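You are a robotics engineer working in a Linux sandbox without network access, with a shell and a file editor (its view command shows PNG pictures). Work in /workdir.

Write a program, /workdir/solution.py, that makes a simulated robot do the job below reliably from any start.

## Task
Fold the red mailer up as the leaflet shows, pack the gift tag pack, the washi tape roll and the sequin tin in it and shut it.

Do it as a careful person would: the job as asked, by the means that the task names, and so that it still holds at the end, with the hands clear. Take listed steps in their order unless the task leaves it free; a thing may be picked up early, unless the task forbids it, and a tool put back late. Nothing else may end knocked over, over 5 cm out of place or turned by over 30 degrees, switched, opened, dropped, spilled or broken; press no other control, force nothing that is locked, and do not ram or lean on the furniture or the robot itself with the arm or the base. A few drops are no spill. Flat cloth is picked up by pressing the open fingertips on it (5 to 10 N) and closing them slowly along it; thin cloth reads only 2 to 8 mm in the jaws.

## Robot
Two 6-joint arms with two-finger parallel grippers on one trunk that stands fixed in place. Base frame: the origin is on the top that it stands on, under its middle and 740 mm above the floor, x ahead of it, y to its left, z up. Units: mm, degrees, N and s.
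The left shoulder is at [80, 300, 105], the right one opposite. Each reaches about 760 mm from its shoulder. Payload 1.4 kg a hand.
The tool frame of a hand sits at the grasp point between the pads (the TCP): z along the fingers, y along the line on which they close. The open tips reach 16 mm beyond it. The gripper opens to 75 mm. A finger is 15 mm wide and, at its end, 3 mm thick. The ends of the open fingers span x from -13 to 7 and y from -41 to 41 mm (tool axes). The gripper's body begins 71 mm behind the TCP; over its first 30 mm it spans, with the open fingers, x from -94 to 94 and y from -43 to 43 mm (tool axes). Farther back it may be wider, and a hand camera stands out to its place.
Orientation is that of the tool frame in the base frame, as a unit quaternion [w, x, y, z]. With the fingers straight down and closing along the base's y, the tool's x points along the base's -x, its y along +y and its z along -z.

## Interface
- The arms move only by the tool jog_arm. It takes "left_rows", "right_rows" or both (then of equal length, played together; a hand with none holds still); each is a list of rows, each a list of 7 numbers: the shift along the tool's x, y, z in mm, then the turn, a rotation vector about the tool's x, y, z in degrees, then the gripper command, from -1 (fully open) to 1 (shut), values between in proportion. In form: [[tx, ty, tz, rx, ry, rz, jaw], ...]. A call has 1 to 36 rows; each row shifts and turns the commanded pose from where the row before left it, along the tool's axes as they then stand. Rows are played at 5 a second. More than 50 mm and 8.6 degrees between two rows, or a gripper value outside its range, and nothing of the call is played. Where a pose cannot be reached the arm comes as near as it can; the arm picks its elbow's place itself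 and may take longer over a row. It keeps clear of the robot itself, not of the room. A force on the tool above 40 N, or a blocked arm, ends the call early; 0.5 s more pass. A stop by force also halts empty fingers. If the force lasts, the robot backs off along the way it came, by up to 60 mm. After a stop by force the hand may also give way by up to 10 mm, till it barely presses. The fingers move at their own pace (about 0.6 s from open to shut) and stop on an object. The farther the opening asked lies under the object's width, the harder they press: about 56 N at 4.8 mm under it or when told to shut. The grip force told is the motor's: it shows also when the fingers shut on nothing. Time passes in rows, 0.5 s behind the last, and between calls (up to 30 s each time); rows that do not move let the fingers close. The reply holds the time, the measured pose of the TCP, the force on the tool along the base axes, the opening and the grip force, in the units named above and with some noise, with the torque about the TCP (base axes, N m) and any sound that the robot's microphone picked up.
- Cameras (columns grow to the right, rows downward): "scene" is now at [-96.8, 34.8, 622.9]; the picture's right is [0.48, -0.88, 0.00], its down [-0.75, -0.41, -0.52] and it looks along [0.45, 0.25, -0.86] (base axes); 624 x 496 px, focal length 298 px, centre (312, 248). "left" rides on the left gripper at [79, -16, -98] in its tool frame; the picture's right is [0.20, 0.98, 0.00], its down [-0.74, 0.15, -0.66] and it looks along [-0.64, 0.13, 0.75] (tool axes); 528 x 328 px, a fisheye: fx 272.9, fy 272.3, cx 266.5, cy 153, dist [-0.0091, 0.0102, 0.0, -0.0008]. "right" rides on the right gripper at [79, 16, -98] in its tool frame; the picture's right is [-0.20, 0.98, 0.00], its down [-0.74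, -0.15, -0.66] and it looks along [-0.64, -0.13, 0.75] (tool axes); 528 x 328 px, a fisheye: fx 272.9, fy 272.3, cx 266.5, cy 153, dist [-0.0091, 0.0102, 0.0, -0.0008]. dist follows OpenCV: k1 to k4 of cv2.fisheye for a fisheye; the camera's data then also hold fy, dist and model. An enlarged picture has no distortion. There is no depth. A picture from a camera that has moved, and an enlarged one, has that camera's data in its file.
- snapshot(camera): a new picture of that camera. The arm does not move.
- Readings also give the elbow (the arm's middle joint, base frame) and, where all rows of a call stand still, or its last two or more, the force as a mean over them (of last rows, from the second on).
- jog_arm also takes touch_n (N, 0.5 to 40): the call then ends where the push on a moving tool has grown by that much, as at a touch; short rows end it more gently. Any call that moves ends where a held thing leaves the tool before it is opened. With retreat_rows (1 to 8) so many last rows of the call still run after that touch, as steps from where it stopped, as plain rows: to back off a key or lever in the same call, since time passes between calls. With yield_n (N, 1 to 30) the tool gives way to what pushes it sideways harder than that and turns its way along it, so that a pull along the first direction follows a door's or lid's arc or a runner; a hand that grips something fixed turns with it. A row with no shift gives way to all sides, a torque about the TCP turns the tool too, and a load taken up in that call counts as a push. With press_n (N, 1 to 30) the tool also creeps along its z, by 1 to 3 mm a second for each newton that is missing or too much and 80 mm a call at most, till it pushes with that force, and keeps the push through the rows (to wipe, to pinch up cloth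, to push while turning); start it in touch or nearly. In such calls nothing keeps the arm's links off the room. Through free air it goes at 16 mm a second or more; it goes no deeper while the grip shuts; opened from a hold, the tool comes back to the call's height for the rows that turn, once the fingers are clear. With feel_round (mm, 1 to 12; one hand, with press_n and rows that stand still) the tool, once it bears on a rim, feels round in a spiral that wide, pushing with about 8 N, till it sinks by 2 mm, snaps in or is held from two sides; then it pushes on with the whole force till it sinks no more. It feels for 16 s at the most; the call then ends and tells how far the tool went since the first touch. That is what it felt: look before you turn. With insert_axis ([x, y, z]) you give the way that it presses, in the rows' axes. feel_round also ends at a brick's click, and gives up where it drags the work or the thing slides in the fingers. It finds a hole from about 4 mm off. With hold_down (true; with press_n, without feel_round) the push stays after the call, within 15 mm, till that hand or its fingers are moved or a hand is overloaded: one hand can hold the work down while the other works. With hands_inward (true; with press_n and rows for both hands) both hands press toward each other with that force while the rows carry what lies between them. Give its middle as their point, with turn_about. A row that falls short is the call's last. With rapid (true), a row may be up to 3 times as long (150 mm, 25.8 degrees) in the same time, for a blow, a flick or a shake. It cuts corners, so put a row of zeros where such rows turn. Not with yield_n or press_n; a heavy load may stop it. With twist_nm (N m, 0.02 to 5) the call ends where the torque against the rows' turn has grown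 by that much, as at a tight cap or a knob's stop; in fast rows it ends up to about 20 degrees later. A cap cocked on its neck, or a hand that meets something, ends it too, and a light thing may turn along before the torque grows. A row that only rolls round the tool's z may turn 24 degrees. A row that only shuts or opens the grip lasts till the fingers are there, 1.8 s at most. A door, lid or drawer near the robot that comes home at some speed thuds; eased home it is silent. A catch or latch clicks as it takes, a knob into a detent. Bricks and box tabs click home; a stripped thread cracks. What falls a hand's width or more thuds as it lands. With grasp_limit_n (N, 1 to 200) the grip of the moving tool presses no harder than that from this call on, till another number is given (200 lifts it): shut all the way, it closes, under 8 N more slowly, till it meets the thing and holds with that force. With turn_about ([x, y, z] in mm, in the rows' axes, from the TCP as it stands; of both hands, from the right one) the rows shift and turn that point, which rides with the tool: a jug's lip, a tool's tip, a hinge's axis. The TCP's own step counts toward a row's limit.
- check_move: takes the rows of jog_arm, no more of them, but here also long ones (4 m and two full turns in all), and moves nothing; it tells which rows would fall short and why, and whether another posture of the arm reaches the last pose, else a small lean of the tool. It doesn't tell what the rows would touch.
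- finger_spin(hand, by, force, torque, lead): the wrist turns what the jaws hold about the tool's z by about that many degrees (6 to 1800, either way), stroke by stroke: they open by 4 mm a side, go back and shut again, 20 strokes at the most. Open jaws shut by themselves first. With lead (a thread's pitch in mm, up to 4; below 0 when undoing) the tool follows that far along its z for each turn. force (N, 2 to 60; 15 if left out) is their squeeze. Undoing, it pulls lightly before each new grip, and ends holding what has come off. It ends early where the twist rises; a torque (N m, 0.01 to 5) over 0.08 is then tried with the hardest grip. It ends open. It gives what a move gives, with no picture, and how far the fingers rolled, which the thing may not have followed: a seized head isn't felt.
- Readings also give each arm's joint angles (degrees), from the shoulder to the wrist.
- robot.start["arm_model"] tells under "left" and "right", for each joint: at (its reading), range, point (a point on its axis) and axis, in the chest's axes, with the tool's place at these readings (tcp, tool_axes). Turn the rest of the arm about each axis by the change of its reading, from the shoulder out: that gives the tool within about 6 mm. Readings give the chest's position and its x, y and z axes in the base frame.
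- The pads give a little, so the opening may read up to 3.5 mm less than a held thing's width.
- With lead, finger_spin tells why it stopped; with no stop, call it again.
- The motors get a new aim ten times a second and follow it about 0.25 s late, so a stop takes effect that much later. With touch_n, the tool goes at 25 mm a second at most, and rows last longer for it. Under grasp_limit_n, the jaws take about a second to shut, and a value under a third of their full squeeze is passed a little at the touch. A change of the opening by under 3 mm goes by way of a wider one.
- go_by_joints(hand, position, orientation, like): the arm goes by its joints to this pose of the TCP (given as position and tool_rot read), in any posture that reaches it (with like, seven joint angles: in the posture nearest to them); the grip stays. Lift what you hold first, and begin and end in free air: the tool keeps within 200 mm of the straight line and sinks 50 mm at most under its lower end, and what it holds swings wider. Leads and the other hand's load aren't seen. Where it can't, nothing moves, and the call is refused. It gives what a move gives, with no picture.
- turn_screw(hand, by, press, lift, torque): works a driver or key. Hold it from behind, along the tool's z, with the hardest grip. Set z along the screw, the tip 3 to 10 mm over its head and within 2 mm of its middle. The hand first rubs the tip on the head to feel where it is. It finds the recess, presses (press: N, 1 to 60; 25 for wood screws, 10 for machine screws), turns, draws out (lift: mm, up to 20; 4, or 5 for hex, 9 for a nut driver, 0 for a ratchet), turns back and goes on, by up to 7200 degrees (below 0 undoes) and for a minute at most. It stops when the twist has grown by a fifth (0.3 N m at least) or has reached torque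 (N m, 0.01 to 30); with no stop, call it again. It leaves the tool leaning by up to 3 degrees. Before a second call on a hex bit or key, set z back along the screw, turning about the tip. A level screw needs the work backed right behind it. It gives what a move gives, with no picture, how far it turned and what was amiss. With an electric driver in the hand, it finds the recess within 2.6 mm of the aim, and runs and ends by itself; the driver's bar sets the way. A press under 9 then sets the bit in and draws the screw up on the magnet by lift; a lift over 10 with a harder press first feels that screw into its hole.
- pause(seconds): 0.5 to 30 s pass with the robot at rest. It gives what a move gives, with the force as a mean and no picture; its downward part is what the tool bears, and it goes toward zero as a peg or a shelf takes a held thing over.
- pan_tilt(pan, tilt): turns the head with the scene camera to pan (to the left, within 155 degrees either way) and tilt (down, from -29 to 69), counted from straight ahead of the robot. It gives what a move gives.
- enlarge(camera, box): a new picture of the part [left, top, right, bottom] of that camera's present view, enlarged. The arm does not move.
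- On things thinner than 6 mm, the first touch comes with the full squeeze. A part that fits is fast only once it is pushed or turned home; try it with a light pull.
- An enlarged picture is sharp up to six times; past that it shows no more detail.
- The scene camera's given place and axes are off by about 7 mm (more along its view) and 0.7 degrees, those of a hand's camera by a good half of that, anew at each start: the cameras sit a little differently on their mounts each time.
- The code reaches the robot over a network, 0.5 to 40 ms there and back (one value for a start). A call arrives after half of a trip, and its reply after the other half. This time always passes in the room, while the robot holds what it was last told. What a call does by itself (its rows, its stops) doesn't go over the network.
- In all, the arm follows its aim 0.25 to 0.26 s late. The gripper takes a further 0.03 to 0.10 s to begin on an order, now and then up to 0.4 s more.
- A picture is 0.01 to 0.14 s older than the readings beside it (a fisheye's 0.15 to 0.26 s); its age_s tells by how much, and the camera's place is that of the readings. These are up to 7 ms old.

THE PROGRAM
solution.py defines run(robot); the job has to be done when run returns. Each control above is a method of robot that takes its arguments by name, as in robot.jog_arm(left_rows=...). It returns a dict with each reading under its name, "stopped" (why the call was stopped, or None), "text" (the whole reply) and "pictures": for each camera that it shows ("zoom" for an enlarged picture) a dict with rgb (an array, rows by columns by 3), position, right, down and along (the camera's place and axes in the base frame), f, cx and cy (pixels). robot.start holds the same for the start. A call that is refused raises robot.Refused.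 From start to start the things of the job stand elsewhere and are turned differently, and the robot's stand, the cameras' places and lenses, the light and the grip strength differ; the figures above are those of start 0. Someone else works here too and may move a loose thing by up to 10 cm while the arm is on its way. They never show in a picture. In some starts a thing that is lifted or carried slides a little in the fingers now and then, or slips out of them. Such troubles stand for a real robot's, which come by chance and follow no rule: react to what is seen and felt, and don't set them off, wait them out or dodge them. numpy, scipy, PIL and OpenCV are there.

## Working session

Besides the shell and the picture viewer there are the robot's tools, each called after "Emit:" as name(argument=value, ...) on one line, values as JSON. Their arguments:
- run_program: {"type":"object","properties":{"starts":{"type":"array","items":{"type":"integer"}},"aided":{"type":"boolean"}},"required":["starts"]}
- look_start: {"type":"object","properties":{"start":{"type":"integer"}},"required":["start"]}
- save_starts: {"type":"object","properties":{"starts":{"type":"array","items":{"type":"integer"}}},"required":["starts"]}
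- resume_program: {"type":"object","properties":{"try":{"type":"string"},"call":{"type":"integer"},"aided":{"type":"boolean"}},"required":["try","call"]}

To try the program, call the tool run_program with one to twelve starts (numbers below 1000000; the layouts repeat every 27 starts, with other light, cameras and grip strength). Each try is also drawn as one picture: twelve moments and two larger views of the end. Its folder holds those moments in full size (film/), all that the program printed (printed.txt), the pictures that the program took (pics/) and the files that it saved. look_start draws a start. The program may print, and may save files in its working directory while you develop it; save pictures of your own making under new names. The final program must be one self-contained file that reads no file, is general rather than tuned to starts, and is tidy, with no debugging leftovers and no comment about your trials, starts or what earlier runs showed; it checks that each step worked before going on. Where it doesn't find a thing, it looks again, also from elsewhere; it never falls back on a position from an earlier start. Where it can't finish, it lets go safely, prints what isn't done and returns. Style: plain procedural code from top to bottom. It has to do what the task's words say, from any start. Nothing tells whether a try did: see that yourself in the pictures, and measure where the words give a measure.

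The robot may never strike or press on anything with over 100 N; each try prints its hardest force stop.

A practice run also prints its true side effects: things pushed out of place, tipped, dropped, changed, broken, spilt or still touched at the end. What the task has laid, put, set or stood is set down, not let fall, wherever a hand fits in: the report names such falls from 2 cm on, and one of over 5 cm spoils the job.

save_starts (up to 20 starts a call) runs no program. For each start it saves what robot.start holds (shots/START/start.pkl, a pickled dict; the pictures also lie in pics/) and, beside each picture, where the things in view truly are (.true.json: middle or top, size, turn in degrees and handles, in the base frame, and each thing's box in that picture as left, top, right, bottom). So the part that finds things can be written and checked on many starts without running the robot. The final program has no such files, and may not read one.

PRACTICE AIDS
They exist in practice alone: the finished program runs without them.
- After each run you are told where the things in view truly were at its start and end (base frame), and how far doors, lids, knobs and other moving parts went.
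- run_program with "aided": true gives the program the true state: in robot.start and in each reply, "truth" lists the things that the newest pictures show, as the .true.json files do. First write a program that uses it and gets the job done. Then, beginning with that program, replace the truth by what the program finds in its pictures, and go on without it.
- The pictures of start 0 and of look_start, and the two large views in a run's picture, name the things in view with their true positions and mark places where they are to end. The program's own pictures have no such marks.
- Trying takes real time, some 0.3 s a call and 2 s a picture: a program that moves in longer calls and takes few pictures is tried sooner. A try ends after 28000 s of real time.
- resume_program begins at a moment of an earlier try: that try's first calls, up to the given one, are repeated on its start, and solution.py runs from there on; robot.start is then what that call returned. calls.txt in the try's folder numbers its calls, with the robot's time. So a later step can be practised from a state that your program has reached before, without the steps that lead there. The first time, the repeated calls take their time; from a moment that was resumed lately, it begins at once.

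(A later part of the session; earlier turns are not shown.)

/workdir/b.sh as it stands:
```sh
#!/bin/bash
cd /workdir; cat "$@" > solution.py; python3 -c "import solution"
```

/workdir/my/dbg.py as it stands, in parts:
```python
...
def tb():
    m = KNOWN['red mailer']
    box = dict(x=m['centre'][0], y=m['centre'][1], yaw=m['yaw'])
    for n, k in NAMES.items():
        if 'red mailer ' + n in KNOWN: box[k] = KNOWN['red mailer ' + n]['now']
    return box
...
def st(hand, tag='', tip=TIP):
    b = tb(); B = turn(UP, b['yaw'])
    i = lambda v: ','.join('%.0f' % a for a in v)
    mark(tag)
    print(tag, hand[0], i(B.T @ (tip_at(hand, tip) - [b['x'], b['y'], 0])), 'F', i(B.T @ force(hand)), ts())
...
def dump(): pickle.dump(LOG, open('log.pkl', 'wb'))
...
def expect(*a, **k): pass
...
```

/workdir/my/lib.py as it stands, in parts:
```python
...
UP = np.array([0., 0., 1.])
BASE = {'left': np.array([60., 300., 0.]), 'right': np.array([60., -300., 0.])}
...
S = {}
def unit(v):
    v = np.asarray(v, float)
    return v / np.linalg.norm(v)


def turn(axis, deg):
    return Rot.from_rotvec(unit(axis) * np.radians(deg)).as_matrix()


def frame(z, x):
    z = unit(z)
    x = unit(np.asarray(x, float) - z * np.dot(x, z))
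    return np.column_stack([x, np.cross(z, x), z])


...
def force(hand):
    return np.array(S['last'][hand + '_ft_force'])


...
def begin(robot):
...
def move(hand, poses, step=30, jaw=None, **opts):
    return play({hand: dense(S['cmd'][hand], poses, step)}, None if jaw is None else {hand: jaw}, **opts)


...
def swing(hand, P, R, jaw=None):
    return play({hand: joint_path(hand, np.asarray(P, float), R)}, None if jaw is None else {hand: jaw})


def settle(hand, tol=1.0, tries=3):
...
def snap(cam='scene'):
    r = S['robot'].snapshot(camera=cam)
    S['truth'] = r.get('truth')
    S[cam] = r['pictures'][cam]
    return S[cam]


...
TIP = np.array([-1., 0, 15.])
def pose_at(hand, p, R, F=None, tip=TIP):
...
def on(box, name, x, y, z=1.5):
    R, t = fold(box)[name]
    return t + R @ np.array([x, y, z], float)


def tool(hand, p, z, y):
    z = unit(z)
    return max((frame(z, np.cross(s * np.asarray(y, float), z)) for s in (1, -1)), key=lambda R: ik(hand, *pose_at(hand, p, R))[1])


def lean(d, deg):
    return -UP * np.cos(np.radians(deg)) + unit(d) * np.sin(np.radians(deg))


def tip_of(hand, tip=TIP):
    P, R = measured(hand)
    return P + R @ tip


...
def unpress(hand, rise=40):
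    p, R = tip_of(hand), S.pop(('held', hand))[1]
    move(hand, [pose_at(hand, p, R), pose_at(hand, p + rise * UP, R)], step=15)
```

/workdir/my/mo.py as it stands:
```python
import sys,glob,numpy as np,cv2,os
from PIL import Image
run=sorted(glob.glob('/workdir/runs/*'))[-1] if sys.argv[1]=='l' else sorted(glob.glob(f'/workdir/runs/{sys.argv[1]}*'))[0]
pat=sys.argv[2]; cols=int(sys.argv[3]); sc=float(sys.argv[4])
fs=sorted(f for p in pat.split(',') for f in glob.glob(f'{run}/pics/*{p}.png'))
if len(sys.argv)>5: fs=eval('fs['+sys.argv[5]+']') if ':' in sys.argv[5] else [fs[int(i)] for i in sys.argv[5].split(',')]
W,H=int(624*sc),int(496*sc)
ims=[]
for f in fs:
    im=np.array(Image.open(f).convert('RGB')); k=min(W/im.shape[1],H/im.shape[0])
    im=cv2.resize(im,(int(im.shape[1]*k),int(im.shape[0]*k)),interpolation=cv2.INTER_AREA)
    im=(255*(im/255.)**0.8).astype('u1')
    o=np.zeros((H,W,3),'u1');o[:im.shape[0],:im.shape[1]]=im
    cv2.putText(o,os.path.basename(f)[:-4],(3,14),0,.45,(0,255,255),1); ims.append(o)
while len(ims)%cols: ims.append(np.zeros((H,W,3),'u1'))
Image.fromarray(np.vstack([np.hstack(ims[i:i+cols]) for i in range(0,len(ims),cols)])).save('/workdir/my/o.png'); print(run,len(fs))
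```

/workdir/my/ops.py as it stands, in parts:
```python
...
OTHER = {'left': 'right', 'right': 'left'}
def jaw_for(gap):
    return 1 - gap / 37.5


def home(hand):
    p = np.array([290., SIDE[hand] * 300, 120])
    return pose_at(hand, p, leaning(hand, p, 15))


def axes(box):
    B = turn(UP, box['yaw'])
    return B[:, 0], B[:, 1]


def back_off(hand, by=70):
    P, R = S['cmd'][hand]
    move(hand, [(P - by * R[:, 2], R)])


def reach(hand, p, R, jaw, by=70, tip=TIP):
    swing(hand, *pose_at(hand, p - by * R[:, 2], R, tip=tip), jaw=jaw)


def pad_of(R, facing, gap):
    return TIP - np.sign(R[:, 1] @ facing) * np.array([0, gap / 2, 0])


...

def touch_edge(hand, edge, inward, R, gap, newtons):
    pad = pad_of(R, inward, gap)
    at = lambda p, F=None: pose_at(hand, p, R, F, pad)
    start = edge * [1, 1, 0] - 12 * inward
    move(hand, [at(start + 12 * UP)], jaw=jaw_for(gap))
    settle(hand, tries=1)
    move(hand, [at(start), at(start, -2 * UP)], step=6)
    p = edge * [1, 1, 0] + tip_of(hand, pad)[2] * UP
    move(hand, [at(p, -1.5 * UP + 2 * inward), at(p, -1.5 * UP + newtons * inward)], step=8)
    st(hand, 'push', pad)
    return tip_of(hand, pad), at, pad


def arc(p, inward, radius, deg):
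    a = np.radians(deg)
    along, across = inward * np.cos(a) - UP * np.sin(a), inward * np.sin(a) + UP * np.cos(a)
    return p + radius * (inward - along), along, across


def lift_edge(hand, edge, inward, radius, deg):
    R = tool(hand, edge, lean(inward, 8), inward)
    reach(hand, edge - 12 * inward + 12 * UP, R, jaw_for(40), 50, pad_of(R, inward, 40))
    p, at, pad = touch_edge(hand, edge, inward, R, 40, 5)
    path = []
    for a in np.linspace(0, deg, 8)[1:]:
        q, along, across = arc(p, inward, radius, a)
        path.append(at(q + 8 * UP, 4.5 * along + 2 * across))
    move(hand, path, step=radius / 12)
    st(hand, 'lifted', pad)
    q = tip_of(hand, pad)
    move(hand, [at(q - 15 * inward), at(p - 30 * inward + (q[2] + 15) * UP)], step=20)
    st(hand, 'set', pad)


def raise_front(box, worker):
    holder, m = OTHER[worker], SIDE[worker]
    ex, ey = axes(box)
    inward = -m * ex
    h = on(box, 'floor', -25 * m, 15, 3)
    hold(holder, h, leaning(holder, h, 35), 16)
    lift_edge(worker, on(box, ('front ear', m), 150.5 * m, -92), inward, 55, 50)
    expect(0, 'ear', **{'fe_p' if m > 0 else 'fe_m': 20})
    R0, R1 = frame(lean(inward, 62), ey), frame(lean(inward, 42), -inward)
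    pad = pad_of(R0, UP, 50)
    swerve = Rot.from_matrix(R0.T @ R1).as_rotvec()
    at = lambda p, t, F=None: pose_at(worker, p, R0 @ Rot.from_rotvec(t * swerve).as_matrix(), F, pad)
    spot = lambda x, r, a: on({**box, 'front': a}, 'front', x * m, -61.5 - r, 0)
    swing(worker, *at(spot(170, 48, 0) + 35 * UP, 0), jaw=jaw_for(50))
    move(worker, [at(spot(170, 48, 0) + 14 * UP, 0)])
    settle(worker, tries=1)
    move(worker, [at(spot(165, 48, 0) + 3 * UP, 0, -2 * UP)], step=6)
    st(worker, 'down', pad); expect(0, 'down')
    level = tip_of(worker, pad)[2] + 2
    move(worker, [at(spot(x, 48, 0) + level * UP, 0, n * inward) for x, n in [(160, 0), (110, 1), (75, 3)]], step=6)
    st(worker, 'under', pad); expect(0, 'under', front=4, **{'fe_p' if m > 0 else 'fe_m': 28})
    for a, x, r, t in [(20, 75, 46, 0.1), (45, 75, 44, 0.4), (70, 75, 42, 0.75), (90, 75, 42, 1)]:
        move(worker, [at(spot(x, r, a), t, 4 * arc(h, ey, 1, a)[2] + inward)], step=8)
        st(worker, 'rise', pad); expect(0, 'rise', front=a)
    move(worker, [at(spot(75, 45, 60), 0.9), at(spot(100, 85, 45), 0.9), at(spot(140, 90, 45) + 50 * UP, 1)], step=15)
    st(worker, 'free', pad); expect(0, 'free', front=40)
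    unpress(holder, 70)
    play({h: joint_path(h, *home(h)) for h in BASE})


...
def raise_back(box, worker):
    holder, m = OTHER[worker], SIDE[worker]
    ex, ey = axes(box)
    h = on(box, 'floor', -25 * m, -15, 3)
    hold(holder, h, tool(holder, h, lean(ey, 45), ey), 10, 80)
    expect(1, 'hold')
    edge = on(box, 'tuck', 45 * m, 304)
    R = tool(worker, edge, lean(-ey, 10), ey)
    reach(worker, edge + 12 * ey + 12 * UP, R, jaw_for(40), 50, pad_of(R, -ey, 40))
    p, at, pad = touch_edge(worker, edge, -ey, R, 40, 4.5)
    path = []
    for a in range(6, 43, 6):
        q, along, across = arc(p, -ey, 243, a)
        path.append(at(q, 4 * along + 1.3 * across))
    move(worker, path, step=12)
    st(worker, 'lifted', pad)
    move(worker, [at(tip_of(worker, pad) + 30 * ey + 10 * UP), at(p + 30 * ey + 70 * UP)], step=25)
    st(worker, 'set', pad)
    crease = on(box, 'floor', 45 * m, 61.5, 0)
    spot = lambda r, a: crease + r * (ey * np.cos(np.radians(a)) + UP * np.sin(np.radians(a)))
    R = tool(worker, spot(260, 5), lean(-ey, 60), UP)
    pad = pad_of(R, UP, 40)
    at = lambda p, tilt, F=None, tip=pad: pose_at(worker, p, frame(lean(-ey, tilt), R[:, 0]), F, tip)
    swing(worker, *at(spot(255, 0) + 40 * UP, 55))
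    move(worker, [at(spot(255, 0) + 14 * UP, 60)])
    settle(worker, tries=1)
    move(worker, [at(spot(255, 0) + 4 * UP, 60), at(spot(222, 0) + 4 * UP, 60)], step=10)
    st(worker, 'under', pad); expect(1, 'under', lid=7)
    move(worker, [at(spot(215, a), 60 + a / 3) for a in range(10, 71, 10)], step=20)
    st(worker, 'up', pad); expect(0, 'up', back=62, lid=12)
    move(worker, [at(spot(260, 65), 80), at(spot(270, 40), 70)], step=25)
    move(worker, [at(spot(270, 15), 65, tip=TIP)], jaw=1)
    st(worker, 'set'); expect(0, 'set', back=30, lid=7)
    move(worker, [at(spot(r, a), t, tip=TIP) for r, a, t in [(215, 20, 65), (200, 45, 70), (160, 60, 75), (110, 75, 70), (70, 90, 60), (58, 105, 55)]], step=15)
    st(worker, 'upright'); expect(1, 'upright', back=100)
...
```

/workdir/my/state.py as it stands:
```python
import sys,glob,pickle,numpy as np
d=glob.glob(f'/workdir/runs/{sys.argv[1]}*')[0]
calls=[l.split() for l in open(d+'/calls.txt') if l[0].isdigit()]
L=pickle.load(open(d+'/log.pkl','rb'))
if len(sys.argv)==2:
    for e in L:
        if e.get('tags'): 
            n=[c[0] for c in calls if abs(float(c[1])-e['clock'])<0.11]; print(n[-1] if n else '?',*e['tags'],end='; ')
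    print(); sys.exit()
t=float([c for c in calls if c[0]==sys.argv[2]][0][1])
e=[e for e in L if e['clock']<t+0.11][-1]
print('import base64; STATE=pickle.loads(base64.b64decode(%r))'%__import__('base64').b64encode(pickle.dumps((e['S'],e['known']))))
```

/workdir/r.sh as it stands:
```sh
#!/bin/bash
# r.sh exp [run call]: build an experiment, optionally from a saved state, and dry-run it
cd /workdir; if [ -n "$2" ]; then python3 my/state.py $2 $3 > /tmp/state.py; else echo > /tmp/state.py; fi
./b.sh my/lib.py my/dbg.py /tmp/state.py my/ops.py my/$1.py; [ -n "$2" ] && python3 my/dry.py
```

```bash
cd /workdir; cat > my/e14.py <<'E'
def run(robot):
    begin(robot); S['strict']=0; b=tb(); ex,ey=axes(b); w='right'
    edge=on(b,'tuck',-30,304); R=tool(w,edge,lean(-ey,10),ey); inward=-ey
    reach(w, edge + 12 * ey + 12 * UP, R, jaw_for(40), 50, pad_of(R, -ey, 40))
    def pic(pad):
        d=pad-[79,16,-98]; r,dn,al=np.array([[-.2,.98,0],[-.74,-.15,-.66],[-.64,-.13,.75]])
        v=np.array([d@r,d@dn]); th=np.arctan2(np.linalg.norm(v),d@al); u,v=np.array([266.5,153])+272.5*th*unit(v)
        robot.enlarge(camera=w,box=[int(u-36),int(v-24),int(u+36),int(v+24)])
    def pr(t,pad):
        b=tb(); q=turn(UP,b['yaw']).T@(tip_of(w,pad)-[b['x'],b['y'],0]); f=force(w); print(t,'%.1f,%.1f N%.0f V%.0f h%.0f'%(q[1],q[2],f@ey,f[2],on(b,'tuck',0,304)[2]),end=' | ')
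    for tilt in (10,22):
        b=tb(); ex,ey=axes(b); edge=on(b,'tuck',-30,304)
        R=tool(w,edge,lean(-ey,tilt),ey); pad = pad_of(R, inward, 40)
        at = lambda p, F=None: pose_at(w, p, R, F, pad)
        start = edge * [1, 1, 0] - 12 * inward
        move(w, [at(start + 12 * UP)], jaw=jaw_for(40)); settle(w, tries=1); pr('a',pad)
        move(w, [at(start), at(start, -2 * UP)], step=6); pr('d',pad); pic(pad)
        p = edge * [1, 1, 0] + tip_of(w, pad)[2] * UP
        for n in (0,2,4,6,8):
            move(w, [at(p, -1 * UP + n * inward)], step=4); pr('n%d'%n,pad)
            if n in(2,8): pic(pad)
        p=tip_of(w,pad)
        for z in (3,6,9,12,16,24):
            move(w,[at(p+z*UP,8*inward)],step=4); pr('z%d'%z,pad)
            if z in(6,12,24): pic(pad)
        q=tip_of(w,pad); move(w, [at(q + 15 * ey+5*UP),at(edge+15*ey+35*UP)], step=15); print()
E
./r.sh e14 033 63 | grep '!!'
```

```text
(no output)
```

Emit:
resume_program(try="033_start0", call=63, aided=true)

```text
start 0: the program ran to its end; ended at 125 s after 43 calls; force stops 0; side effects: parcel is still touched; parcel front is still touched; picture: runs/036_start0/film.png
truly, at the start (base frame, mm): red mailer middle [210.0, 154.0, 2.0], turned 111.0 degrees; gift tag pack middle [198.0, 640.0, 14.0], turned 37.0 degrees; red mailer inside top [206.0, 153.0, 3.0], turned 111.0 degrees; washi tape roll middle [248.0, 565.0, 14.0], turned 34.0 degrees; sequin tin middle [299.0, 491.0, 14.0], turned 34.0 degrees; red mailer right front ear middle [252.0, 302.0, 2.0], turned to -0.0 degrees (shut 90.0, open 0.0); red mailer front wall middle [297.0, 188.0, 2.0], turned to 0.0 degrees (shut 90.0, open 0.0); red mailer left front ear middle [340.0, 73.0, 2.0],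 turned to -0.0 degrees (shut 90.0, open 0.0); red mailer right outer wall middle [163.0, 276.0, 2.0], turned to 0.0 degrees (shut 90.0, open 0.0); red mailer right wall top middle [150.0, 310.0, 2.0], turned to 0.0 degrees (shut 90.0, open 0.0); red mailer right inner wall middle [137.0, 343.0, 2.0], turned to 0.0 degrees (shut 90.0, open 0.0); red mailer left inner wall middle [282.0, -35.0, 2.0], turned to 0.0 degrees (shut 90.0, open 0.0); red mailer left outer wall middle [257.0, 32.0, 2.0], turned to 0.0 degrees (shut 90.0, open 0.0); small kit board middle [248.0, 565.0, 3.0], turned 34.0 degrees; red mailer left wall top middle [269.0, -2.0, 2.0], turned to 0.0 degrees (shut 90.0, open 0.0); red mailer right back ear middle [79.0, 235.0, 2.0], turned to 0.0 degrees (shut 90.0, open 0.0)
truly, at the end (base frame, mm): red mailer middle [271.0, 90.0, 2.0], turned -180.0 degrees; gift tag pack middle [198.0, 640.0, 14.0], turned 37.0 degrees; red mailer inside top [271.0, 86.0, 3.0], turned -180.0 degrees; sequin tin middle [299.0, 491.0, 14.0], turned 34.0 degrees; red mailer front wall middle [271.0, 179.0, 19.0], turned to 32.2 degrees (shut 90.0, open 0.0); red mailer tuck flap middle [271.0, -185.0, 2.0], turned to -0.2 degrees (shut 90.0, open 0.0); red mailer right front ear middle [149.0, 174.0, 23.0], turned to 11.6 degrees (shut 90.0, open 0.0); red mailer right outer wall middle [140.0, 90.0, 2.0], turned to 0.0 degrees (shut 90.0, open 0.0); red mailer lid middle [271.0, -97.0, 2.0], turned to 0.0 degrees (shut 90.0, open 0.0); red mailer back wall middle [271.0, -4.0, 2.0], turned to 0.0 degrees (shut 90.0, open 0.0); red mailer right wall top middle [104.0, 89.0, 2.0], turned to 0.0 degrees (shut 90.0, open 0.0); red mailer left lid wing middle [382.0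, -97.0, 2.0], turned to 0.9 degrees (shut 90.0, open 0.0); red mailer left front ear middle [393.0, 178.0, 18.0], turned to 0.0 degrees (shut 90.0, open 0.0); red mailer left outer wall middle [402.0, 90.0, 2.0], turned to 0.0 degrees (shut 90.0, open 0.0); red mailer right back ear middle [149.0, -3.0, 2.0], turned to 0.1 degrees (shut 90.0, open 0.0); red mailer right inner wall middle [69.0, 89.0, 2.0], turned to 0.0 degrees (shut 90.0, open 0.0)
truly, parts that move: red mailer right front ear turns from 90 (shut) to 0 (open) degrees: -0 at the start, -0 to 11.7 on the way, 11.6 at the end; red mailer front wall turns from 90 (shut) to 0 (open) degrees: 0 at the start, 0 to 32.7 on the way, 32.2 at the end; red mailer left front ear turns from 90 (shut) to 0 (open) degrees: -0 at the start, -0 to -0 on the way, 0 at the end; red mailer right outer wall turns from 90 (shut) to 0 (open) degrees: 0 at the start, 0 to 0 on the way, 0 at the end; red mailer right wall top turns from 90 (shut) to 0 (open) degrees: 0 at the start, 0 to 0 on the way, 0 at the end; red mailer right inner wall turns from 90 (shut) to 0 (open) degrees: 0 at the start, 0 to 0 on the way, 0 at the end; red mailer left inner wall turns from 90 (shut) to 0 (open) degrees: 0 at the start, 0 to 0 on the way, 0 at the end; red mailer left outer wall turns from 90 (shut) to 0 (open) degrees: 0 at the start, 0 to 0 on the way, 0 at the end
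a 315.9,10.5 N0 V1 h2 | d 315.9,1.1 N0 V9 h2 | n0 314.8,1.1 N5 V5 h2 | n2 314.2,1.1 N5 V7 h2 | n4 300.9,1.8 N3 V5 h2 | n6 300.4,1.6 N5 V5 h2 | n8 299.8,1.8 N6 V2 h2 | z3 300.0,1.9 N9 V1 h2 | z6 300.1,2.1 N8 V-0 h2 | z9 300.0,2.6 N9 V-1 h2 | z12 299.6,5.1 N9 V-1 h4 | z16 299.7,8.5 N8 V-0 h8 | z24 299.7,16.3 N7 V-1 h16 | 
a 317.5,7.9 N-1 V1 h2 | d 317.5,3.2 N1 V9 h2 | n0 315.4,3.2 N5 V8 h2 | n2 314.9,3.3 N6 V8 h2 | n4 314.2,3.4 N7 V8 h2 | n6 301.1,5.6 N4 V5 h1 | n8 300.5,5.7 N6 V5 h1 | z3 299.8,6.2 N7 V2 h1 | z6 299.4,6.9 N6 V0 h1 | z9 280.6,13.5 N0 V-1 h1 | z12 278.8,15.6 N-0 V-1 h1 | z16 278.5,19.5 N0 V-1 h1 | z24 278.5,27.4 N1 V-2 h1 |
```

```bash
cd /workdir; python3 my/mo.py l zoom 4 0.42
```

```text
/workdir/runs/036_start0 12
```

View /workdir/my/o.png

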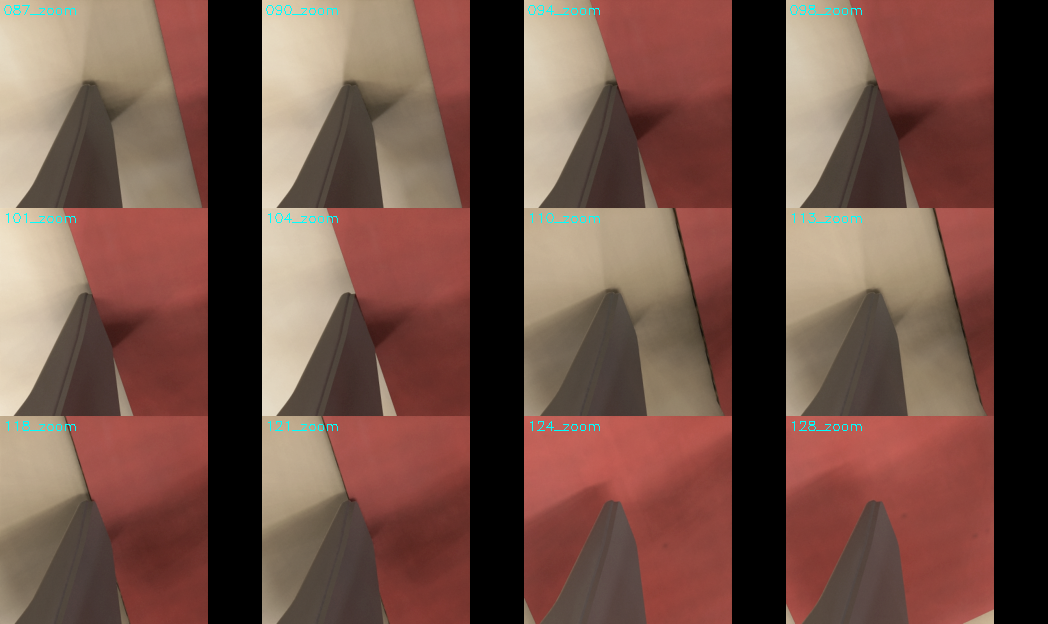

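```bash
cd /workdir; cat > my/e14.py <<'E'
def run(robot):
    begin(robot); S['strict']=0; b=tb(); ex,ey=axes(b); w='right'
    edge=on(b,'tuck',-30,304); R=tool(w,edge,lean(-ey,10),ey); inward=-ey
    reach(w, edge + 12 * ey + 12 * UP, R, jaw_for(40), 50, pad_of(R, -ey, 40))
    def pr(t,pad):
        b=tb(); q=turn(UP,b['yaw']).T@(tip_of(w,pad)-[b['x'],b['y'],0]); f=force(w); print('%.0f,%.1f V%.0f'%(q[1]-300,q[2],f[2]),end='|')
    for t0,t1,N in [(0,0,7),(5,5,7),(10,10,7),(-8,10,7),(0,15,7),(-8,20,7),(-8,10,4)]:
      for g,x in ((6,-45),(14,0)):
        b=tb(); ex,ey=axes(b); edge=on(b,'tuck',x,304)
        R=tool(w,edge,lean(-ey,t0),ey); pad = pad_of(R, inward, 40); R1=frame(lean(-ey,t1),R[:,0])
        at = lambda p, F=None,R=R: pose_at(w, p, R, F, pad)
        start = edge * [1, 1, 0] - (g-4) * inward
        print(t0,t1,N,g,end=': ')
        move(w, [at(start + 14 * UP)], jaw=jaw_for(40)); settle(w, tries=1)
        move(w, [at(start-1*UP)], step=4); pr('d',pad)
        z=tip_of(w,pad)[2]
        move(w, [at(start+z*UP),at(start+z*UP+32*inward)], step=4); pr('s',pad)
        p=tip_of(w,pad)
        move(w, [at(p,3*inward-4*UP),at(p,4*inward-4*UP,R1),at(p,N*inward-3*UP,R1)], step=6); pr('n',pad)
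        p=tip_of(w,pad)
        move(w,[at(p+36*UP+3*inward,N*inward,R1)],step=7); snap()
        print(' h%.0f'%on(tb(),'tuck',0,304)[2])
        q=tip_of(w,pad); move(w, [at(q + 15 * ey+5*UP),at(edge+15*ey+35*UP)], step=15)
E
./r.sh e14 033 63 | grep '!!'
```

```text
(no output)
```

Emit:
resume_program(try="033_start0", call=63, aided=true)

```text
start 0: the program ran to its end; ended at 262 s after 113 calls; force stops 0; side effects: parcel is still touched; parcel front is still touched; picture: runs/037_start0/film.png
truly, at the start (base frame, mm): red mailer middle [210.0, 154.0, 2.0], turned 111.0 degrees; gift tag pack middle [198.0, 640.0, 14.0], turned 37.0 degrees; red mailer inside top [206.0, 153.0, 3.0], turned 111.0 degrees; washi tape roll middle [248.0, 565.0, 14.0], turned 34.0 degrees; sequin tin middle [299.0, 491.0, 14.0], turned 34.0 degrees; red mailer right front ear middle [252.0, 302.0, 2.0], turned to -0.0 degrees (shut 90.0, open 0.0); red mailer front wall middle [297.0, 188.0, 2.0], turned to 0.0 degrees (shut 90.0, open 0.0); red mailer left front ear middle [340.0, 73.0, 2.0], turned to -0.0 degrees (shut 90.0, open 0.0); red mailer right outer wall middle [163.0, 276.0, 2.0], turned to 0.0 degrees (shut 90.0, open 0.0); red mailer right wall top middle [150.0, 310.0, 2.0], turned to 0.0 degrees (shut 90.0, open 0.0); red mailer right inner wall middle [137.0, 343.0, 2.0], turned to 0.0 degrees (shut 90.0, open 0.0); red mailer left inner wall middle [282.0, -35.0, 2.0], turned to 0.0 degrees (shut 90.0, open 0.0); red mailer left outer wall middle [257.0, 32.0, 2.0], turned to 0.0 degrees (shut 90.0, open 0.0); small kit board middle [248.0, 565.0, 3.0], turned 34.0 degrees; red mailer left wall top middle [269.0, -2.0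, 2.0], turned to 0.0 degrees (shut 90.0, open 0.0); red mailer right back ear middle [79.0, 235.0, 2.0], turned to 0.0 degrees (shut 90.0, open 0.0)
truly, at the end (base frame, mm): red mailer middle [271.0, 89.0, 2.0], turned -180.0 degrees; gift tag pack middle [198.0, 640.0, 14.0], turned 37.0 degrees; red mailer inside top [271.0, 85.0, 3.0], turned -180.0 degrees; sequin tin middle [299.0, 491.0, 14.0], turned 34.0 degrees; red mailer tuck flap middle [272.0, -186.0, 2.0], turned to 0.0 degrees (shut 90.0, open 0.0); red mailer front wall middle [270.0, 178.0, 18.0], turned to 31.3 degrees (shut 90.0, open 0.0); red mailer right front ear middle [148.0, 174.0, 22.0], turned to 11.5 degrees (shut 90.0, open 0.0); red mailer right outer wall middle [140.0, 89.0, 2.0], turned to 0.0 degrees (shut 90.0, open 0.0); red mailer lid middle [271.0, -97.0, 2.0], turned to -0.0 degrees (shut 90.0, open 0.0); red mailer back wall middle [271.0, -5.0, 2.0], turned to 0.0 degrees (shut 90.0, open 0.0); red mailer right wall top middle [104.0, 89.0, 2.0], turned to -0.0 degrees (shut 90.0, open 0.0); red mailer left front ear middle [393.0, 178.0, 18.0], turned to -0.0 degrees (shut 90.0, open 0.0); red mailer right lid wing middle [160.0, -98.0, 2.0], turned to 0.5 degrees (shut 90.0, open 0.0); red mailer left outer wall middle [402.0, 90.0, 2.0], turned to 0.0 degrees (shut 90.0, open 0.0); red mailer right back ear middle [149.0, -4.0, 2.0], turned to 0.1 degrees (shut 90.0, open 0.0); red mailer left lid wing middle [383.0, -97.0, 2.0], turned to 0.8 degrees (shut 90.0, open 0.0)
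truly, parts that move: red mailer right front ear turns from 90 (shut) to 0 (open) degrees: -0 at the start, -0 to 11.7 on the way, 11.5 at the end; red mailer front wall turns from 90 (shut) to 0 (open) degrees: 0 at the start, 0 to 32.7 on the way, 31.3 at the end; red mailer left front ear turns from 90 (shut) to 0 (open) degrees: -0 at the start, -0 to -0 on the way, -0 at the end; red mailer right outer wall turns from 90 (shut) to 0 (open) degrees: 0 at the start, 0 to 0 on the way, 0 at the end; red mailer right wall top turns from 90 (shut) to 0 (open) degrees: 0 at the start, 0 to 0 on the way, -0 at the end; red mailer right inner wall turns from 90 (shut) to 0 (open) degrees: 0 at the start, 0 to 0 on the way, 0 at the end; red mailer left inner wall turns from 90 (shut) to 0 (open) degrees: 0 at the start, 0 to 0 on the way, 0 at the end; red mailer left outer wall turns from 90 (shut) to 0 (open) degrees: 0 at the start, 0 to 0 on the way, 0 at the end
0 0 7 6: 4,3.8 V3|-15,5.7 V2|-31,3.5 V4| h2
0 0 7 14: 13,4.2 V2|-17,5.1 V1|-36,4.0 V1| h2
5 5 7 6: 4,2.2 V0|-17,3.7 V1|-38,4.8 V1| h2
5 5 7 14: 13,2.5 V1|-12,4.2 V0|-27,4.7 V2| h2
10 10 7 6: 4,1.9 V0|1,1.3 V2|1,1.7 V2| h29
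10 10 7 14: 12,2.4 V1|1,1.4 V1|1,1.9 V3| h32
-8 10 7 6: 5,8.4 V8|-21,10.7 V1|-46,6.8 V-1| h2
-8 10 7 14: 13,8.6 V10|-10,10.5 V1|-35,8.9 V-0| h2
0 15 7 6: 4,3.7 V3|-21,5.0 V-1|-44,7.5 V0| h2
0 15 7 14: 12,3.9 V1|-14,5.1 V-0|-36,8.1 V0| h2
-8 20 7 6: 3,8.7 V6|-23,10.2 V1|-44,8.6 V0| h2
-8 20 7 14: 12,8.6 V8|-16,10.2 V-0|-36,11.9 V1| h2
-8 10 4 6: 4,8.3 V6|-17,10.8 V2|-27,5.3 V0| h2
-8 10 4 14: 15,8.8 V9|-11,10.7 V-1|-24,8.6 V0| h2
```

```bash
cd /workdir; python3 - <<'E'
s=open('my/e14.py').read()
s=s.replace("for t0,t1,N in [(0,0,7),(5,5,7),(10,10,7),(-8,10,7),(0,15,7),(-8,20,7),(-8,10,4)]:","for gap,t0,N in [(75,10,7),(75,14,7),(75,14,4),(75,14,10),(55,15,7),(55,20,7),(55,28,7),(0,15,7),(0,22,7)]:\n      t1=t0")
s=s.replace("pad = pad_of(R, inward, 40); R1","pad = pad_of(R, inward, gap); R1").replace("print(t0,t1,N,g,end","print(gap,t0,N,g,end").replace("jaw=jaw_for(40)); settle","jaw=jaw_for(gap)); settle").replace("start+z*UP+32*inward","start+(z-1)*UP+30*inward")
open('my/e14.py','w').write(s)
E
./r.sh e14 033 63 | grep '!!'
```

```text
(no output)
```

Emit:
resume_program(try="033_start0", call=63, aided=true)

```text
start 0: the program ran to its end; ended at 290 s after 145 calls; force stops 0; side effects: parcel is still touched; parcel front is still touched; picture: runs/038_start0/film.png
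truly, at the start (base frame, mm): red mailer middle [210.0, 154.0, 2.0], turned 111.0 degrees; gift tag pack middle [198.0, 640.0, 14.0], turned 37.0 degrees; red mailer inside top [206.0, 153.0, 3.0], turned 111.0 degrees; washi tape roll middle [248.0, 565.0, 14.0], turned 34.0 degrees; sequin tin middle [299.0, 491.0, 14.0], turned 34.0 degrees; red mailer right front ear middle [252.0, 302.0, 2.0], turned to -0.0 degrees (shut 90.0, open 0.0); red mailer front wall middle [297.0, 188.0, 2.0], turned to 0.0 degrees (shut 90.0, open 0.0); red mailer left front ear middle [340.0, 73.0, 2.0], turned to -0.0 degrees (shut 90.0, open 0.0); red mailer right outer wall middle [163.0, 276.0, 2.0], turned to 0.0 degrees (shut 90.0, open 0.0); red mailer right wall top middle [150.0, 310.0, 2.0], turned to 0.0 degrees (shut 90.0, open 0.0); red mailer right inner wall middle [137.0, 343.0, 2.0], turned to 0.0 degrees (shut 90.0, open 0.0); red mailer left inner wall middle [282.0, -35.0, 2.0], turned to 0.0 degrees (shut 90.0, open 0.0); red mailer left outer wall middle [257.0, 32.0, 2.0], turned to 0.0 degrees (shut 90.0, open 0.0); small kit board middle [248.0, 565.0, 3.0], turned 34.0 degrees; red mailer left wall top middle [269.0, -2.0, 2.0], turned to 0.0 degrees (shut 90.0, open 0.0); red mailer right back ear middle [79.0, 235.0, 2.0], turned to 0.0 degrees (shut 90.0, open 0.0)
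truly, at the end (base frame, mm): red mailer middle [271.0, 90.0, 2.0], turned -179.0 degrees; gift tag pack middle [198.0, 640.0, 14.0], turned 37.0 degrees; red mailer inside top [271.0, 86.0, 3.0], turned -179.0 degrees; sequin tin middle [299.0, 491.0, 14.0], turned 34.0 degrees; red mailer front wall middle [270.0, 179.0, 18.0], turned to 31.4 degrees (shut 90.0, open 0.0); red mailer tuck flap middle [274.0, -185.0, 2.0], turned to -0.0 degrees (shut 90.0, open 0.0); red mailer right front ear middle [148.0, 174.0, 22.0], turned to 11.5 degrees (shut 90.0, open 0.0); red mailer right outer wall middle [140.0, 89.0, 2.0], turned to 0.0 degrees (shut 90.0, open 0.0); red mailer back wall middle [272.0, -4.0, 2.0], turned to -0.0 degrees (shut 90.0, open 0.0); red mailer lid middle [273.0, -96.0, 2.0], turned to 0.0 degrees (shut 90.0, open 0.0); red mailer right wall top middle [104.0, 88.0, 2.0], turned to -0.0 degrees (shut 90.0, open 0.0); red mailer left front ear middle [392.0, 180.0, 18.0], turned to -0.0 degrees (shut 90.0, open 0.0); red mailer left outer wall middle [402.0, 92.0, 2.0], turned to 0.0 degrees (shut 90.0, open 0.0); red mailer right back ear middle [150.0, -4.0, 2.0], turned to 0.1 degrees (shut 90.0, open 0.0); red mailer left lid wing middle [384.0, -95.0, 2.0], turned to 0.7 degrees (shut 90.0, open 0.0); red mailer right inner wall middle [69.0, 88.0, 2.0], turned to -0.0 degrees (shut 90.0, open 0.0)
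truly, parts that move: red mailer right front ear turns from 90 (shut) to 0 (open) degrees: -0 at the start, -0 to 11.7 on the way, 11.5 at the end; red mailer front wall turns from 90 (shut) to 0 (open) degrees: 0 at the start, 0 to 32.7 on the way, 31.4 at the end; red mailer left front ear turns from 90 (shut) to 0 (open) degrees: -0 at the start, -0 to -0 on the way, -0 at the end; red mailer right outer wall turns from 90 (shut) to 0 (open) degrees: 0 at the start, 0 to 0 on the way, 0 at the end; red mailer right wall top turns from 90 (shut) to 0 (open) degrees: 0 at the start, 0 to 0 on the way, -0 at the end; red mailer right inner wall turns from 90 (shut) to 0 (open) degrees: 0 at the start, 0 to 0 on the way, -0 at the end; red mailer left inner wall turns from 90 (shut) to 0 (open) degrees: 0 at the start, 0 to 0 on the way, 0 at the end; red mailer left outer wall turns from 90 (shut) to 0 (open) degrees: 0 at the start, 0 to 0 on the way, 0 at the end
75 10 7 6: 6,0.7 V5|0,0.1 V2|1,0.4 V7| h27
75 10 7 14: 12,3.7 V1|2,2.4 V0|1,1.5 V-1| h34
75 14 7 6: 5,2.7 V0|1,1.7 V0|1,1.8 V1| h32
75 14 7 14: 13,3.1 V1|1,1.4 V0|0,2.0 V4| h35
75 14 4 6: 4,2.8 V0|0,1.4 V-1|1,1.7 V3| h30
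75 14 4 14: 12,1.7 V1|1,1.4 V2|1,1.6 V4| h32
75 14 10 6: 4,4.7 V0|-23,6.1 V-0|-64,11.9 V0| h2
75 14 10 14: 13,3.2 V1|1,1.4 V0|-0,2.1 V4| h34
55 15 7 6: 5,2.2 V3|0,1.6 V2|0,2.3 V4| h31
55 15 7 14: 11,3.6 V0|0,2.0 V1|-0,2.6 V2| h33
55 20 7 6: 4,4.5 V2|-0,4.8 V4|-5,6.6 V0| h1
55 20 7 14: 12,3.1 V4|0,2.5 V3|0,3.3 V4| h2
55 28 7 6: 6,4.5 V3|0,4.0 V8|2,4.8 V3| h2
55 28 7 14: 13,4.2 V6|11,3.6 V9|2,5.4 V2| h3
0 15 7 6: 5,3.3 V0|3,2.0 V4|3,2.8 V2| h32
0 15 7 14: 13,3.0 V1|3,2.4 V5|2,3.0 V2| h33
0 22 7 6: 6,3.9 V5|3,3.2 V6|3,4.0 V5| h2
0 22 7 14: 13,4.0 V4|3,3.4 V7|3,4.2 V4| h2
```

```bash
cd /workdir; python3 - <<'E'
s=open('my/ops.py').read()
a=s.index('def touch_edge'); b=s.index('def arc')
s=s[:a]+'''def land(hand, p, R, tip=TIP):
    p = p * [1, 1, 0]
    move(hand, [pose_at(hand, p + 14 * UP, R, None, tip)])
    settle(hand, tries=1)
    move(hand, [pose_at(hand, p - 6 * UP, R, None, tip)], step=5)
    return p + tip_of(hand, tip)[2] * UP


'''+s[b:]
a=s.index('def lift_edge'); b=s.index('def raise_front')
s=s[:a]+'''def lift_edge(hand, edge, inward, radius, deg):
    R = tool(hand, edge, lean(inward, 12), inward)
    pad = pad_of(R, inward, 70)
    at = lambda p, F=None: pose_at(hand, p, R, F, pad)
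    reach(hand, edge - 10 * inward + 14 * UP, R, jaw_for(70), 50, pad)
    p = land(hand, edge - 10 * inward, R, pad)
    move(hand, [at(p), at(p + 32 * inward - UP)], step=5)
    p = tip_of(hand, pad)
    move(hand, [at(p, 4 * inward - 3 * UP), at(p, 7 * inward - 2 * UP)], step=7)
    st(hand, 'push', pad)
    path = []
    for a in np.linspace(0, deg, 8)[1:]:
        q, along, across = arc(p, inward, radius, a)
        path.append(at(q + 8 * UP, (7 - 3 * a / deg) * along + 1.5 * across))
    move(hand, path, step=5 + radius / 40)
    st(hand, 'lifted', pad)
    q = tip_of(hand, pad)
    move(hand, [at(q - 15 * inward), at(p - 30 * inward + (q[2] + 15) * UP)], step=20)
    st(hand, 'set', pad)


'''+s[b:]
a=s.index("    edge = on(box, 'tuck', 45 * m, 304)"); b=s.index("    crease = on(box, 'floor', 45 * m, 61.5, 0)")
s=s[:a]+"    lift_edge(worker, on(box, 'tuck', 20 * m, 304), -ey, 243, 42)\n"+s[b:]
s=s.replace("""    move(worker, [at(spot(255, 0) + 14 * UP, 60)])
    settle(worker, tries=1)
    move(worker, [at(spot(255, 0) + 4 * UP, 60), at(spot(222, 0) + 4 * UP, 60)], step=10)""","""    level = land(worker, spot(255, 0), R, pad)[2] + 3
    move(worker, [at(spot(255, 0) + level * UP, 60), at(spot(218, 0) + level * UP, 60)], step=7)""")
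s=s.replace("swing(worker, *at(spot(255, 0) + 40 * UP, 55))","swing(worker, *at(spot(255, 0) + 40 * UP, 55), jaw=jaw_for(40))")
open('my/ops.py','w').write(s)
E
cat > my/e14.py <<'E'
def run(robot):
    begin(robot); snap(); W='left'
    raise_back(tb(),OTHER[W])
    swing(OTHER[W],*home(OTHER[W])); unpress(W,15); back_off(W,80); snap(); st(W,'end')
    dump()
E
./r.sh e14 033 58 | grep '!!'
```

```text
!! line 528 right fing-1 z=-8
```

Emit:
resume_program(try="033_start0", call=58, aided=true)

```text
start 0: the program ran to its end; ended at 110 s after 15 calls; force stops 0; side effects: parcel is still touched; parcel front is still touched; picture: runs/039_start0/film.png
truly, at the start (base frame, mm): red mailer middle [210.0, 154.0, 2.0], turned 111.0 degrees; gift tag pack middle [198.0, 640.0, 14.0], turned 37.0 degrees; red mailer inside top [206.0, 153.0, 3.0], turned 111.0 degrees; washi tape roll middle [248.0, 565.0, 14.0], turned 34.0 degrees; sequin tin middle [299.0, 491.0, 14.0], turned 34.0 degrees; red mailer right front ear middle [252.0, 302.0, 2.0], turned to -0.0 degrees (shut 90.0, open 0.0); red mailer front wall middle [297.0, 188.0, 2.0], turned to 0.0 degrees (shut 90.0, open 0.0); red mailer left front ear middle [340.0, 73.0, 2.0], turned to -0.0 degrees (shut 90.0, open 0.0); red mailer right outer wall middle [163.0, 276.0, 2.0], turned to 0.0 degrees (shut 90.0, open 0.0); red mailer right wall top middle [150.0, 310.0, 2.0], turned to 0.0 degrees (shut 90.0, open 0.0); red mailer right inner wall middle [137.0, 343.0, 2.0], turned to 0.0 degrees (shut 90.0, open 0.0); red mailer left inner wall middle [282.0, -35.0, 2.0], turned to 0.0 degrees (shut 90.0, open 0.0); red mailer left outer wall middle [257.0, 32.0, 2.0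], turned to 0.0 degrees (shut 90.0, open 0.0); small kit board middle [248.0, 565.0, 3.0], turned 34.0 degrees; red mailer left wall top middle [269.0, -2.0, 2.0], turned to 0.0 degrees (shut 90.0, open 0.0); red mailer right back ear middle [79.0, 235.0, 2.0], turned to 0.0 degrees (shut 90.0, open 0.0)
truly, at the end (base frame, mm): red mailer middle [270.0, 89.0, 2.0], turned 180.0 degrees; gift tag pack middle [198.0, 640.0, 14.0], turned 37.0 degrees; red mailer inside top [270.0, 85.0, 3.0], turned 180.0 degrees; washi tape roll middle [248.0, 565.0, 14.0], turned 34.0 degrees; sequin tin middle [299.0, 491.0, 14.0], turned 34.0 degrees; red mailer front wall middle [270.0, 178.0, 19.0], turned to 32.6 degrees (shut 90.0, open 0.0); red mailer right front ear middle [148.0, 174.0, 23.0], turned to 11.7 degrees (shut 90.0, open 0.0); red mailer right outer wall middle [139.0, 90.0, 2.0], turned to 0.0 degrees (shut 90.0, open 0.0); red mailer back wall middle [270.0, -5.0, 2.0], turned to 0.4 degrees (shut 90.0, open 0.0); red mailer right wall top middle [103.0, 90.0, 2.0], turned to 0.0 degrees (shut 90.0, open 0.0); red mailer left front ear middle [393.0, 177.0, 18.0], turned to 0.0 degrees (shut 90.0, open 0.0); red mailer left outer wall middle [401.0, 89.0, 2.0], turned to 0.0 degrees (shut 90.0, open 0.0); red mailer right back ear middle [147.0, -3.0, 2.0], turned to 0.1 degrees (shut 90.0, open 0.0); red mailer right inner wall middle [68.0, 90.0, 2.0], turned to 0.0 degrees (shut 90.0, open 0.0); red mailer tuck flap middle [269.0, -186.0, 2.0], turned to 1.0 degrees (shut 90.0, open 0.0); red mailer left wall top middle [437.0, 89.0, 2.0], turned to 0.0 degrees (shut 90.0, open 0.0)
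truly, parts that move: red mailer right front ear turns from 90 (shut) to 0 (open) degrees: -0 at the start, -0 to 27.4 on the way, 11.7 at the end; red mailer front wall turns from 90 (shut) to 0 (open) degrees: 0 at the start, 0 to 90.1 on the way, 32.6 at the end; red mailer left front ear turns from 90 (shut) to 0 (open) degrees: -0 at the start, -0 to -0 on the way, 0 at the end; red mailer right outer wall turns from 90 (shut) to 0 (open) degrees: 0 at the start, 0 to 0.1 on the way, 0 at the end; red mailer right wall top turns from 90 (shut) to 0 (open) degrees: 0 at the start, 0 to 0 on the way, 0 at the end; red mailer right inner wall turns from 90 (shut) to 0 (open) degrees: 0 at the start, 0 to 0 on the way, 0 at the end; red mailer left inner wall turns from 90 (shut) to 0 (open) degrees: 0 at the start, 0 to 0 on the way, -0 at the end; red mailer left outer wall turns from 90 (shut) to 0 (open) degrees: 0 at the start, 0 to 0.8 on the way, 0 at the end
hold l 25,-29,2 F -2,0,11 (270,89,180) F33 fe+12
push r -18,300,2 F -1,6,7 (270,89,180) F33 fe+12
lifted r -21,220,165 F 2,1,-1 (270,89,180) F33 fe+12
UNREACH right 5 6 (array([11.6,  2.3, 85.1, 90.1, 11.8, 11.9]), np.float64(-2.081394098263061))
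STOP None [('right hand out of reach, approached as far as the arm can', 'row 6 (row 6: joint 4 at its end (1 is at the shoulder); short by 11.0 mm and 0.0 degrees)')]
 l 25,-29,2 F -1,-1,11 (270,89,180) F33 fe+12
 r -19,285,177 F -1,-1,-0 (270,89,180) F33 fe+12
```

```bash
cd /workdir; python3 my/state.py 039; cat > my/e14.py <<'E'
def run(robot):
    begin(robot); S['strict']=0; b=tb(); ex,ey=axes(b); w='right'; inward=-ey
    R=tool(w,on(b,'tuck',-20,304),lean(inward,12),inward); pad=pad_of(R,inward,70); p=tip_of(w,pad)
    for a in np.linspace(0,42,13)[1:]:
        q, along, across = arc(p, inward, 243, a)
        move(w,[pose_at(w,q + 8 * UP,R, (7 - 3 * a / 42) * along + 1.5 * across,pad)],step=10); snap(); st(w,'',pad)
E
```

```text
64 hold; 70 push; 71 lifted; 
```

```bash
cd /workdir; ./r.sh e14 039 70 | grep '!!'
```

```text
(no output)
```

Emit:
resume_program(try="039_start0", call=70, aided=true)

```text
start 0: the program ran to its end; ended at 114 s after 24 calls; force stops 0; side effects: parcel is still touched; parcel front is still touched; picture: runs/040_start0/film.png
truly, at the start (base frame, mm): red mailer middle [210.0, 154.0, 2.0], turned 111.0 degrees; gift tag pack middle [198.0, 640.0, 14.0], turned 37.0 degrees; red mailer inside top [206.0, 153.0, 3.0], turned 111.0 degrees; washi tape roll middle [248.0, 565.0, 14.0], turned 34.0 degrees; sequin tin middle [299.0, 491.0, 14.0], turned 34.0 degrees; red mailer right front ear middle [252.0, 302.0, 2.0], turned to -0.0 degrees (shut 90.0, open 0.0); red mailer front wall middle [297.0, 188.0, 2.0], turned to 0.0 degrees (shut 90.0, open 0.0); red mailer left front ear middle [340.0, 73.0, 2.0], turned to -0.0 degrees (shut 90.0, open 0.0); red mailer right outer wall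 middle [163.0, 276.0, 2.0], turned to 0.0 degrees (shut 90.0, open 0.0); red mailer right wall top middle [150.0, 310.0, 2.0], turned to 0.0 degrees (shut 90.0, open 0.0); red mailer right inner wall middle [137.0, 343.0, 2.0], turned to 0.0 degrees (shut 90.0, open 0.0); red mailer left inner wall middle [282.0, -35.0, 2.0], turned to 0.0 degrees (shut 90.0, open 0.0); red mailer left outer wall middle [257.0, 32.0, 2.0], turned to 0.0 degrees (shut 90.0, open 0.0); small kit board middle [248.0, 565.0, 3.0], turned 34.0 degrees; red mailer left wall top middle [269.0, -2.0, 2.0], turned to 0.0 degrees (shut 90.0, open 0.0); red mailer right back ear middle [79.0, 235.0, 2.0], turned to 0.0 degrees (shut 90.0, open 0.0)
truly, at the end (base frame, mm): red mailer middle [270.0, 89.0, 2.0], turned 180.0 degrees; gift tag pack middle [198.0, 640.0, 14.0], turned 37.0 degrees; red mailer inside top [270.0, 85.0, 3.0], turned 180.0 degrees; washi tape roll middle [248.0, 565.0, 14.0], turned 34.0 degrees; sequin tin middle [299.0, 491.0, 14.0], turned 34.0 degrees; red mailer front wall middle [270.0, 178.0, 19.0], turned to 32.6 degrees (shut 90.0, open 0.0); red mailer right front ear middle [148.0, 175.0, 23.0], turned to 11.7 degrees (shut 90.0, open 0.0); red mailer right outer wall middle [139.0, 90.0, 2.0], turned to 0.0 degrees (shut 90.0, open 0.0); red mailer back wall middle [270.0, -5.0, 2.0], turned to 0.4 degrees (shut 90.0, open 0.0); red mailer right wall top middle [103.0, 90.0, 2.0], turned to 0.0 degrees (shut 90.0, open 0.0); red mailer left front ear middle [393.0, 177.0, 18.0], turned to 0.0 degrees (shut 90.0, open 0.0); red mailer left outer wall middle [401.0, 89.0, 2.0], turned to 0.0 degrees (shut 90.0, open 0.0); red mailer right back ear middle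 [147.0, -3.0, 2.0], turned to 0.1 degrees (shut 90.0, open 0.0); red mailer right inner wall middle [68.0, 90.0, 2.0], turned to 0.0 degrees (shut 90.0, open 0.0); red mailer lid middle [270.0, -97.0, 2.0], turned to -0.6 degrees (shut 90.0, open 0.0); red mailer left wall top middle [437.0, 89.0, 2.0], turned to 0.0 degrees (shut 90.0, open 0.0)
truly, parts that move: red mailer right front ear turns from 90 (shut) to 0 (open) degrees: -0 at the start, -0 to 11.7 on the way, 11.7 at the end; red mailer front wall turns from 90 (shut) to 0 (open) degrees: 0 at the start, 0 to 44.5 on the way, 32.6 at the end; red mailer left front ear turns from 90 (shut) to 0 (open) degrees: -0 at the start, -0 to -0 on the way, 0 at the end; red mailer right outer wall turns from 90 (shut) to 0 (open) degrees: 0 at the start, 0 to 0 on the way, 0 at the end; red mailer right wall top turns from 90 (shut) to 0 (open) degrees: 0 at the start, 0 to 0 on the way, 0 at the end; red mailer right inner wall turns from 90 (shut) to 0 (open) degrees: 0 at the start, 0 to 0 on the way, 0 at the end; red mailer left inner wall turns from 90 (shut) to 0 (open) degrees: 0 at the start, 0 to 0 on the way, 0 at the end; red mailer left outer wall turns from 90 (shut) to 0 (open) degrees: 0 at the start, 0 to 0.2 on the way, 0 at the end
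 r -18,300,16 F -0,4,-2 (270,89,180) F33 B2 L2 fe+12
 r -18,298,31 F -1,6,-1 (270,89,180) F33 B4 L4 fe+12
 r -18,296,45 F -0,5,-1 (270,89,180) F33 B5 L6 T2 fe+12
 r -18,293,60 F -1,4,-1 (270,89,180) F33 B7 L8 T3 fe+12
 r -18,289,73 F 0,5,-2 (270,89,180) F33 B9 L10 T3 fe+12
 r -17,268,91 F -0,2,-2 (270,89,180) F33 fe+12
 r -22,258,105 F 1,1,-1 (270,89,180) F33 fe+12
 r -20,251,118 F 1,1,-3 (270,89,180) F33 fe+12
 r -21,243,131 F 1,1,-2 (270,89,180) F33 fe+12
 r -20,236,144 F 3,1,-2 (270,89,180) F33 fe+12
 r -21,227,155 F 2,1,-1 (270,89,180) F33 fe+12
 r -22,219,167 F 1,2,-0 (270,89,180) F33 fe+12
```

```bash
cd /workdir; python3 - <<'E'
s=open('my/ops.py').read()
a=s.index("    path = []\n    for a in np.linspace(0, deg, 8)"); b=s.index('def raise_front')
s=s[:a]+'''    path = []
    for t in np.linspace(0, 1, 8)[1:]:
        q, along, across = arc(p, inward, radius, t * deg)
        outward = unit(np.cross(inward, UP) * (np.cross(inward, UP) @ (q - BASE[hand])))
        Q = turn(np.cross(outward, UP), t * radius / 15) @ turn(np.cross(UP, inward), t * follow) @ R
        path.append(pose_at(hand, q + 8 * UP, Q, 7 * along + 1.5 * across, pad))
    move(hand, path, step=5 + radius / 40)
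    st(hand, 'lifted', pad); expect(0, 'lifted')
    q = tip_of(hand, pad)
    move(hand, [pose_at(hand, q + d * inward, Q, None, pad) for d in (-5, p @ inward - q @ inward - 20)], step=20)
    st(hand, 'set', pad)


'''+s[b:]
s=s.replace("def lift_edge(hand, edge, inward, radius, deg):","def lift_edge(hand, edge, inward, radius, deg, follow):")
s=s.replace("inward, 55, 50)","inward, 55, 45, 22)").replace("-ey, 243, 42)","-ey, 235, 38, 36)")
open('my/ops.py','w').write(s)
E
cat > my/e14.py <<'E'
def run(robot):
    begin(robot); snap(); W='left'
    raise_back(tb(),OTHER[W])
    swing(OTHER[W],*home(OTHER[W])); unpress(W,15); back_off(W,80); snap(); st(W,'end')
    dump()
E
./r.sh e14 033 58 | head -8
```

```text
hold | l q=[-14   2 143  21 -43 -20] sl=32 | fing+1/front 9, rack/front 1, body/front -1 | r q=[  0 -15 114  65   0   0] sl=23 |  | self r.cam-upper 74
UNREACH right 14 15 (array([ 49.7,  21.7,  76.2,  91.8, -26.8,  55.3]), np.float64(-3.809511040755808))
lifted | l q=[-14   2 143  21 -43 -20] sl=32 | fing+1/front 9, rack/front 1, body/front -1 | r q=[ 50  22  76  92 -27  55] sl=-4 |  | self l.cam-upper 90
UNREACH right 0 5 (array([ 49.1,  20.7,  77.5,  91.2, -26.9,  54.8]), np.float64(-3.178670948736027))
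!! line 530 right fing-1 z=-8
under | l q=[-14   2 143  21 -43 -20] sl=32 | fing+1/front 9, rack/front 1, body/front -1 | r q=[ -5  23 123  43  60 -11] sl=28 | rack/table 11, fing-1/tuck 10 | self l.cam-upper 90
up | l q=[-14   2 143  21 -43 -20] sl=32 | fing+1/front 9, rack/front 1, body/front -1 | r q=[ 16  -2 129 -13  73  68] sl=15 | fing+1/tuck 12, fing-1/tuck 0 | self l.cam-upper 90
set | l q=[-14   2 143  21 -43 -20] sl=32 | fing+1/front 9, rack/front 1, body/front -1 | r q=[-17  26 110  76  60 -35] sl=12 |  | self r.cam-upper 77
```

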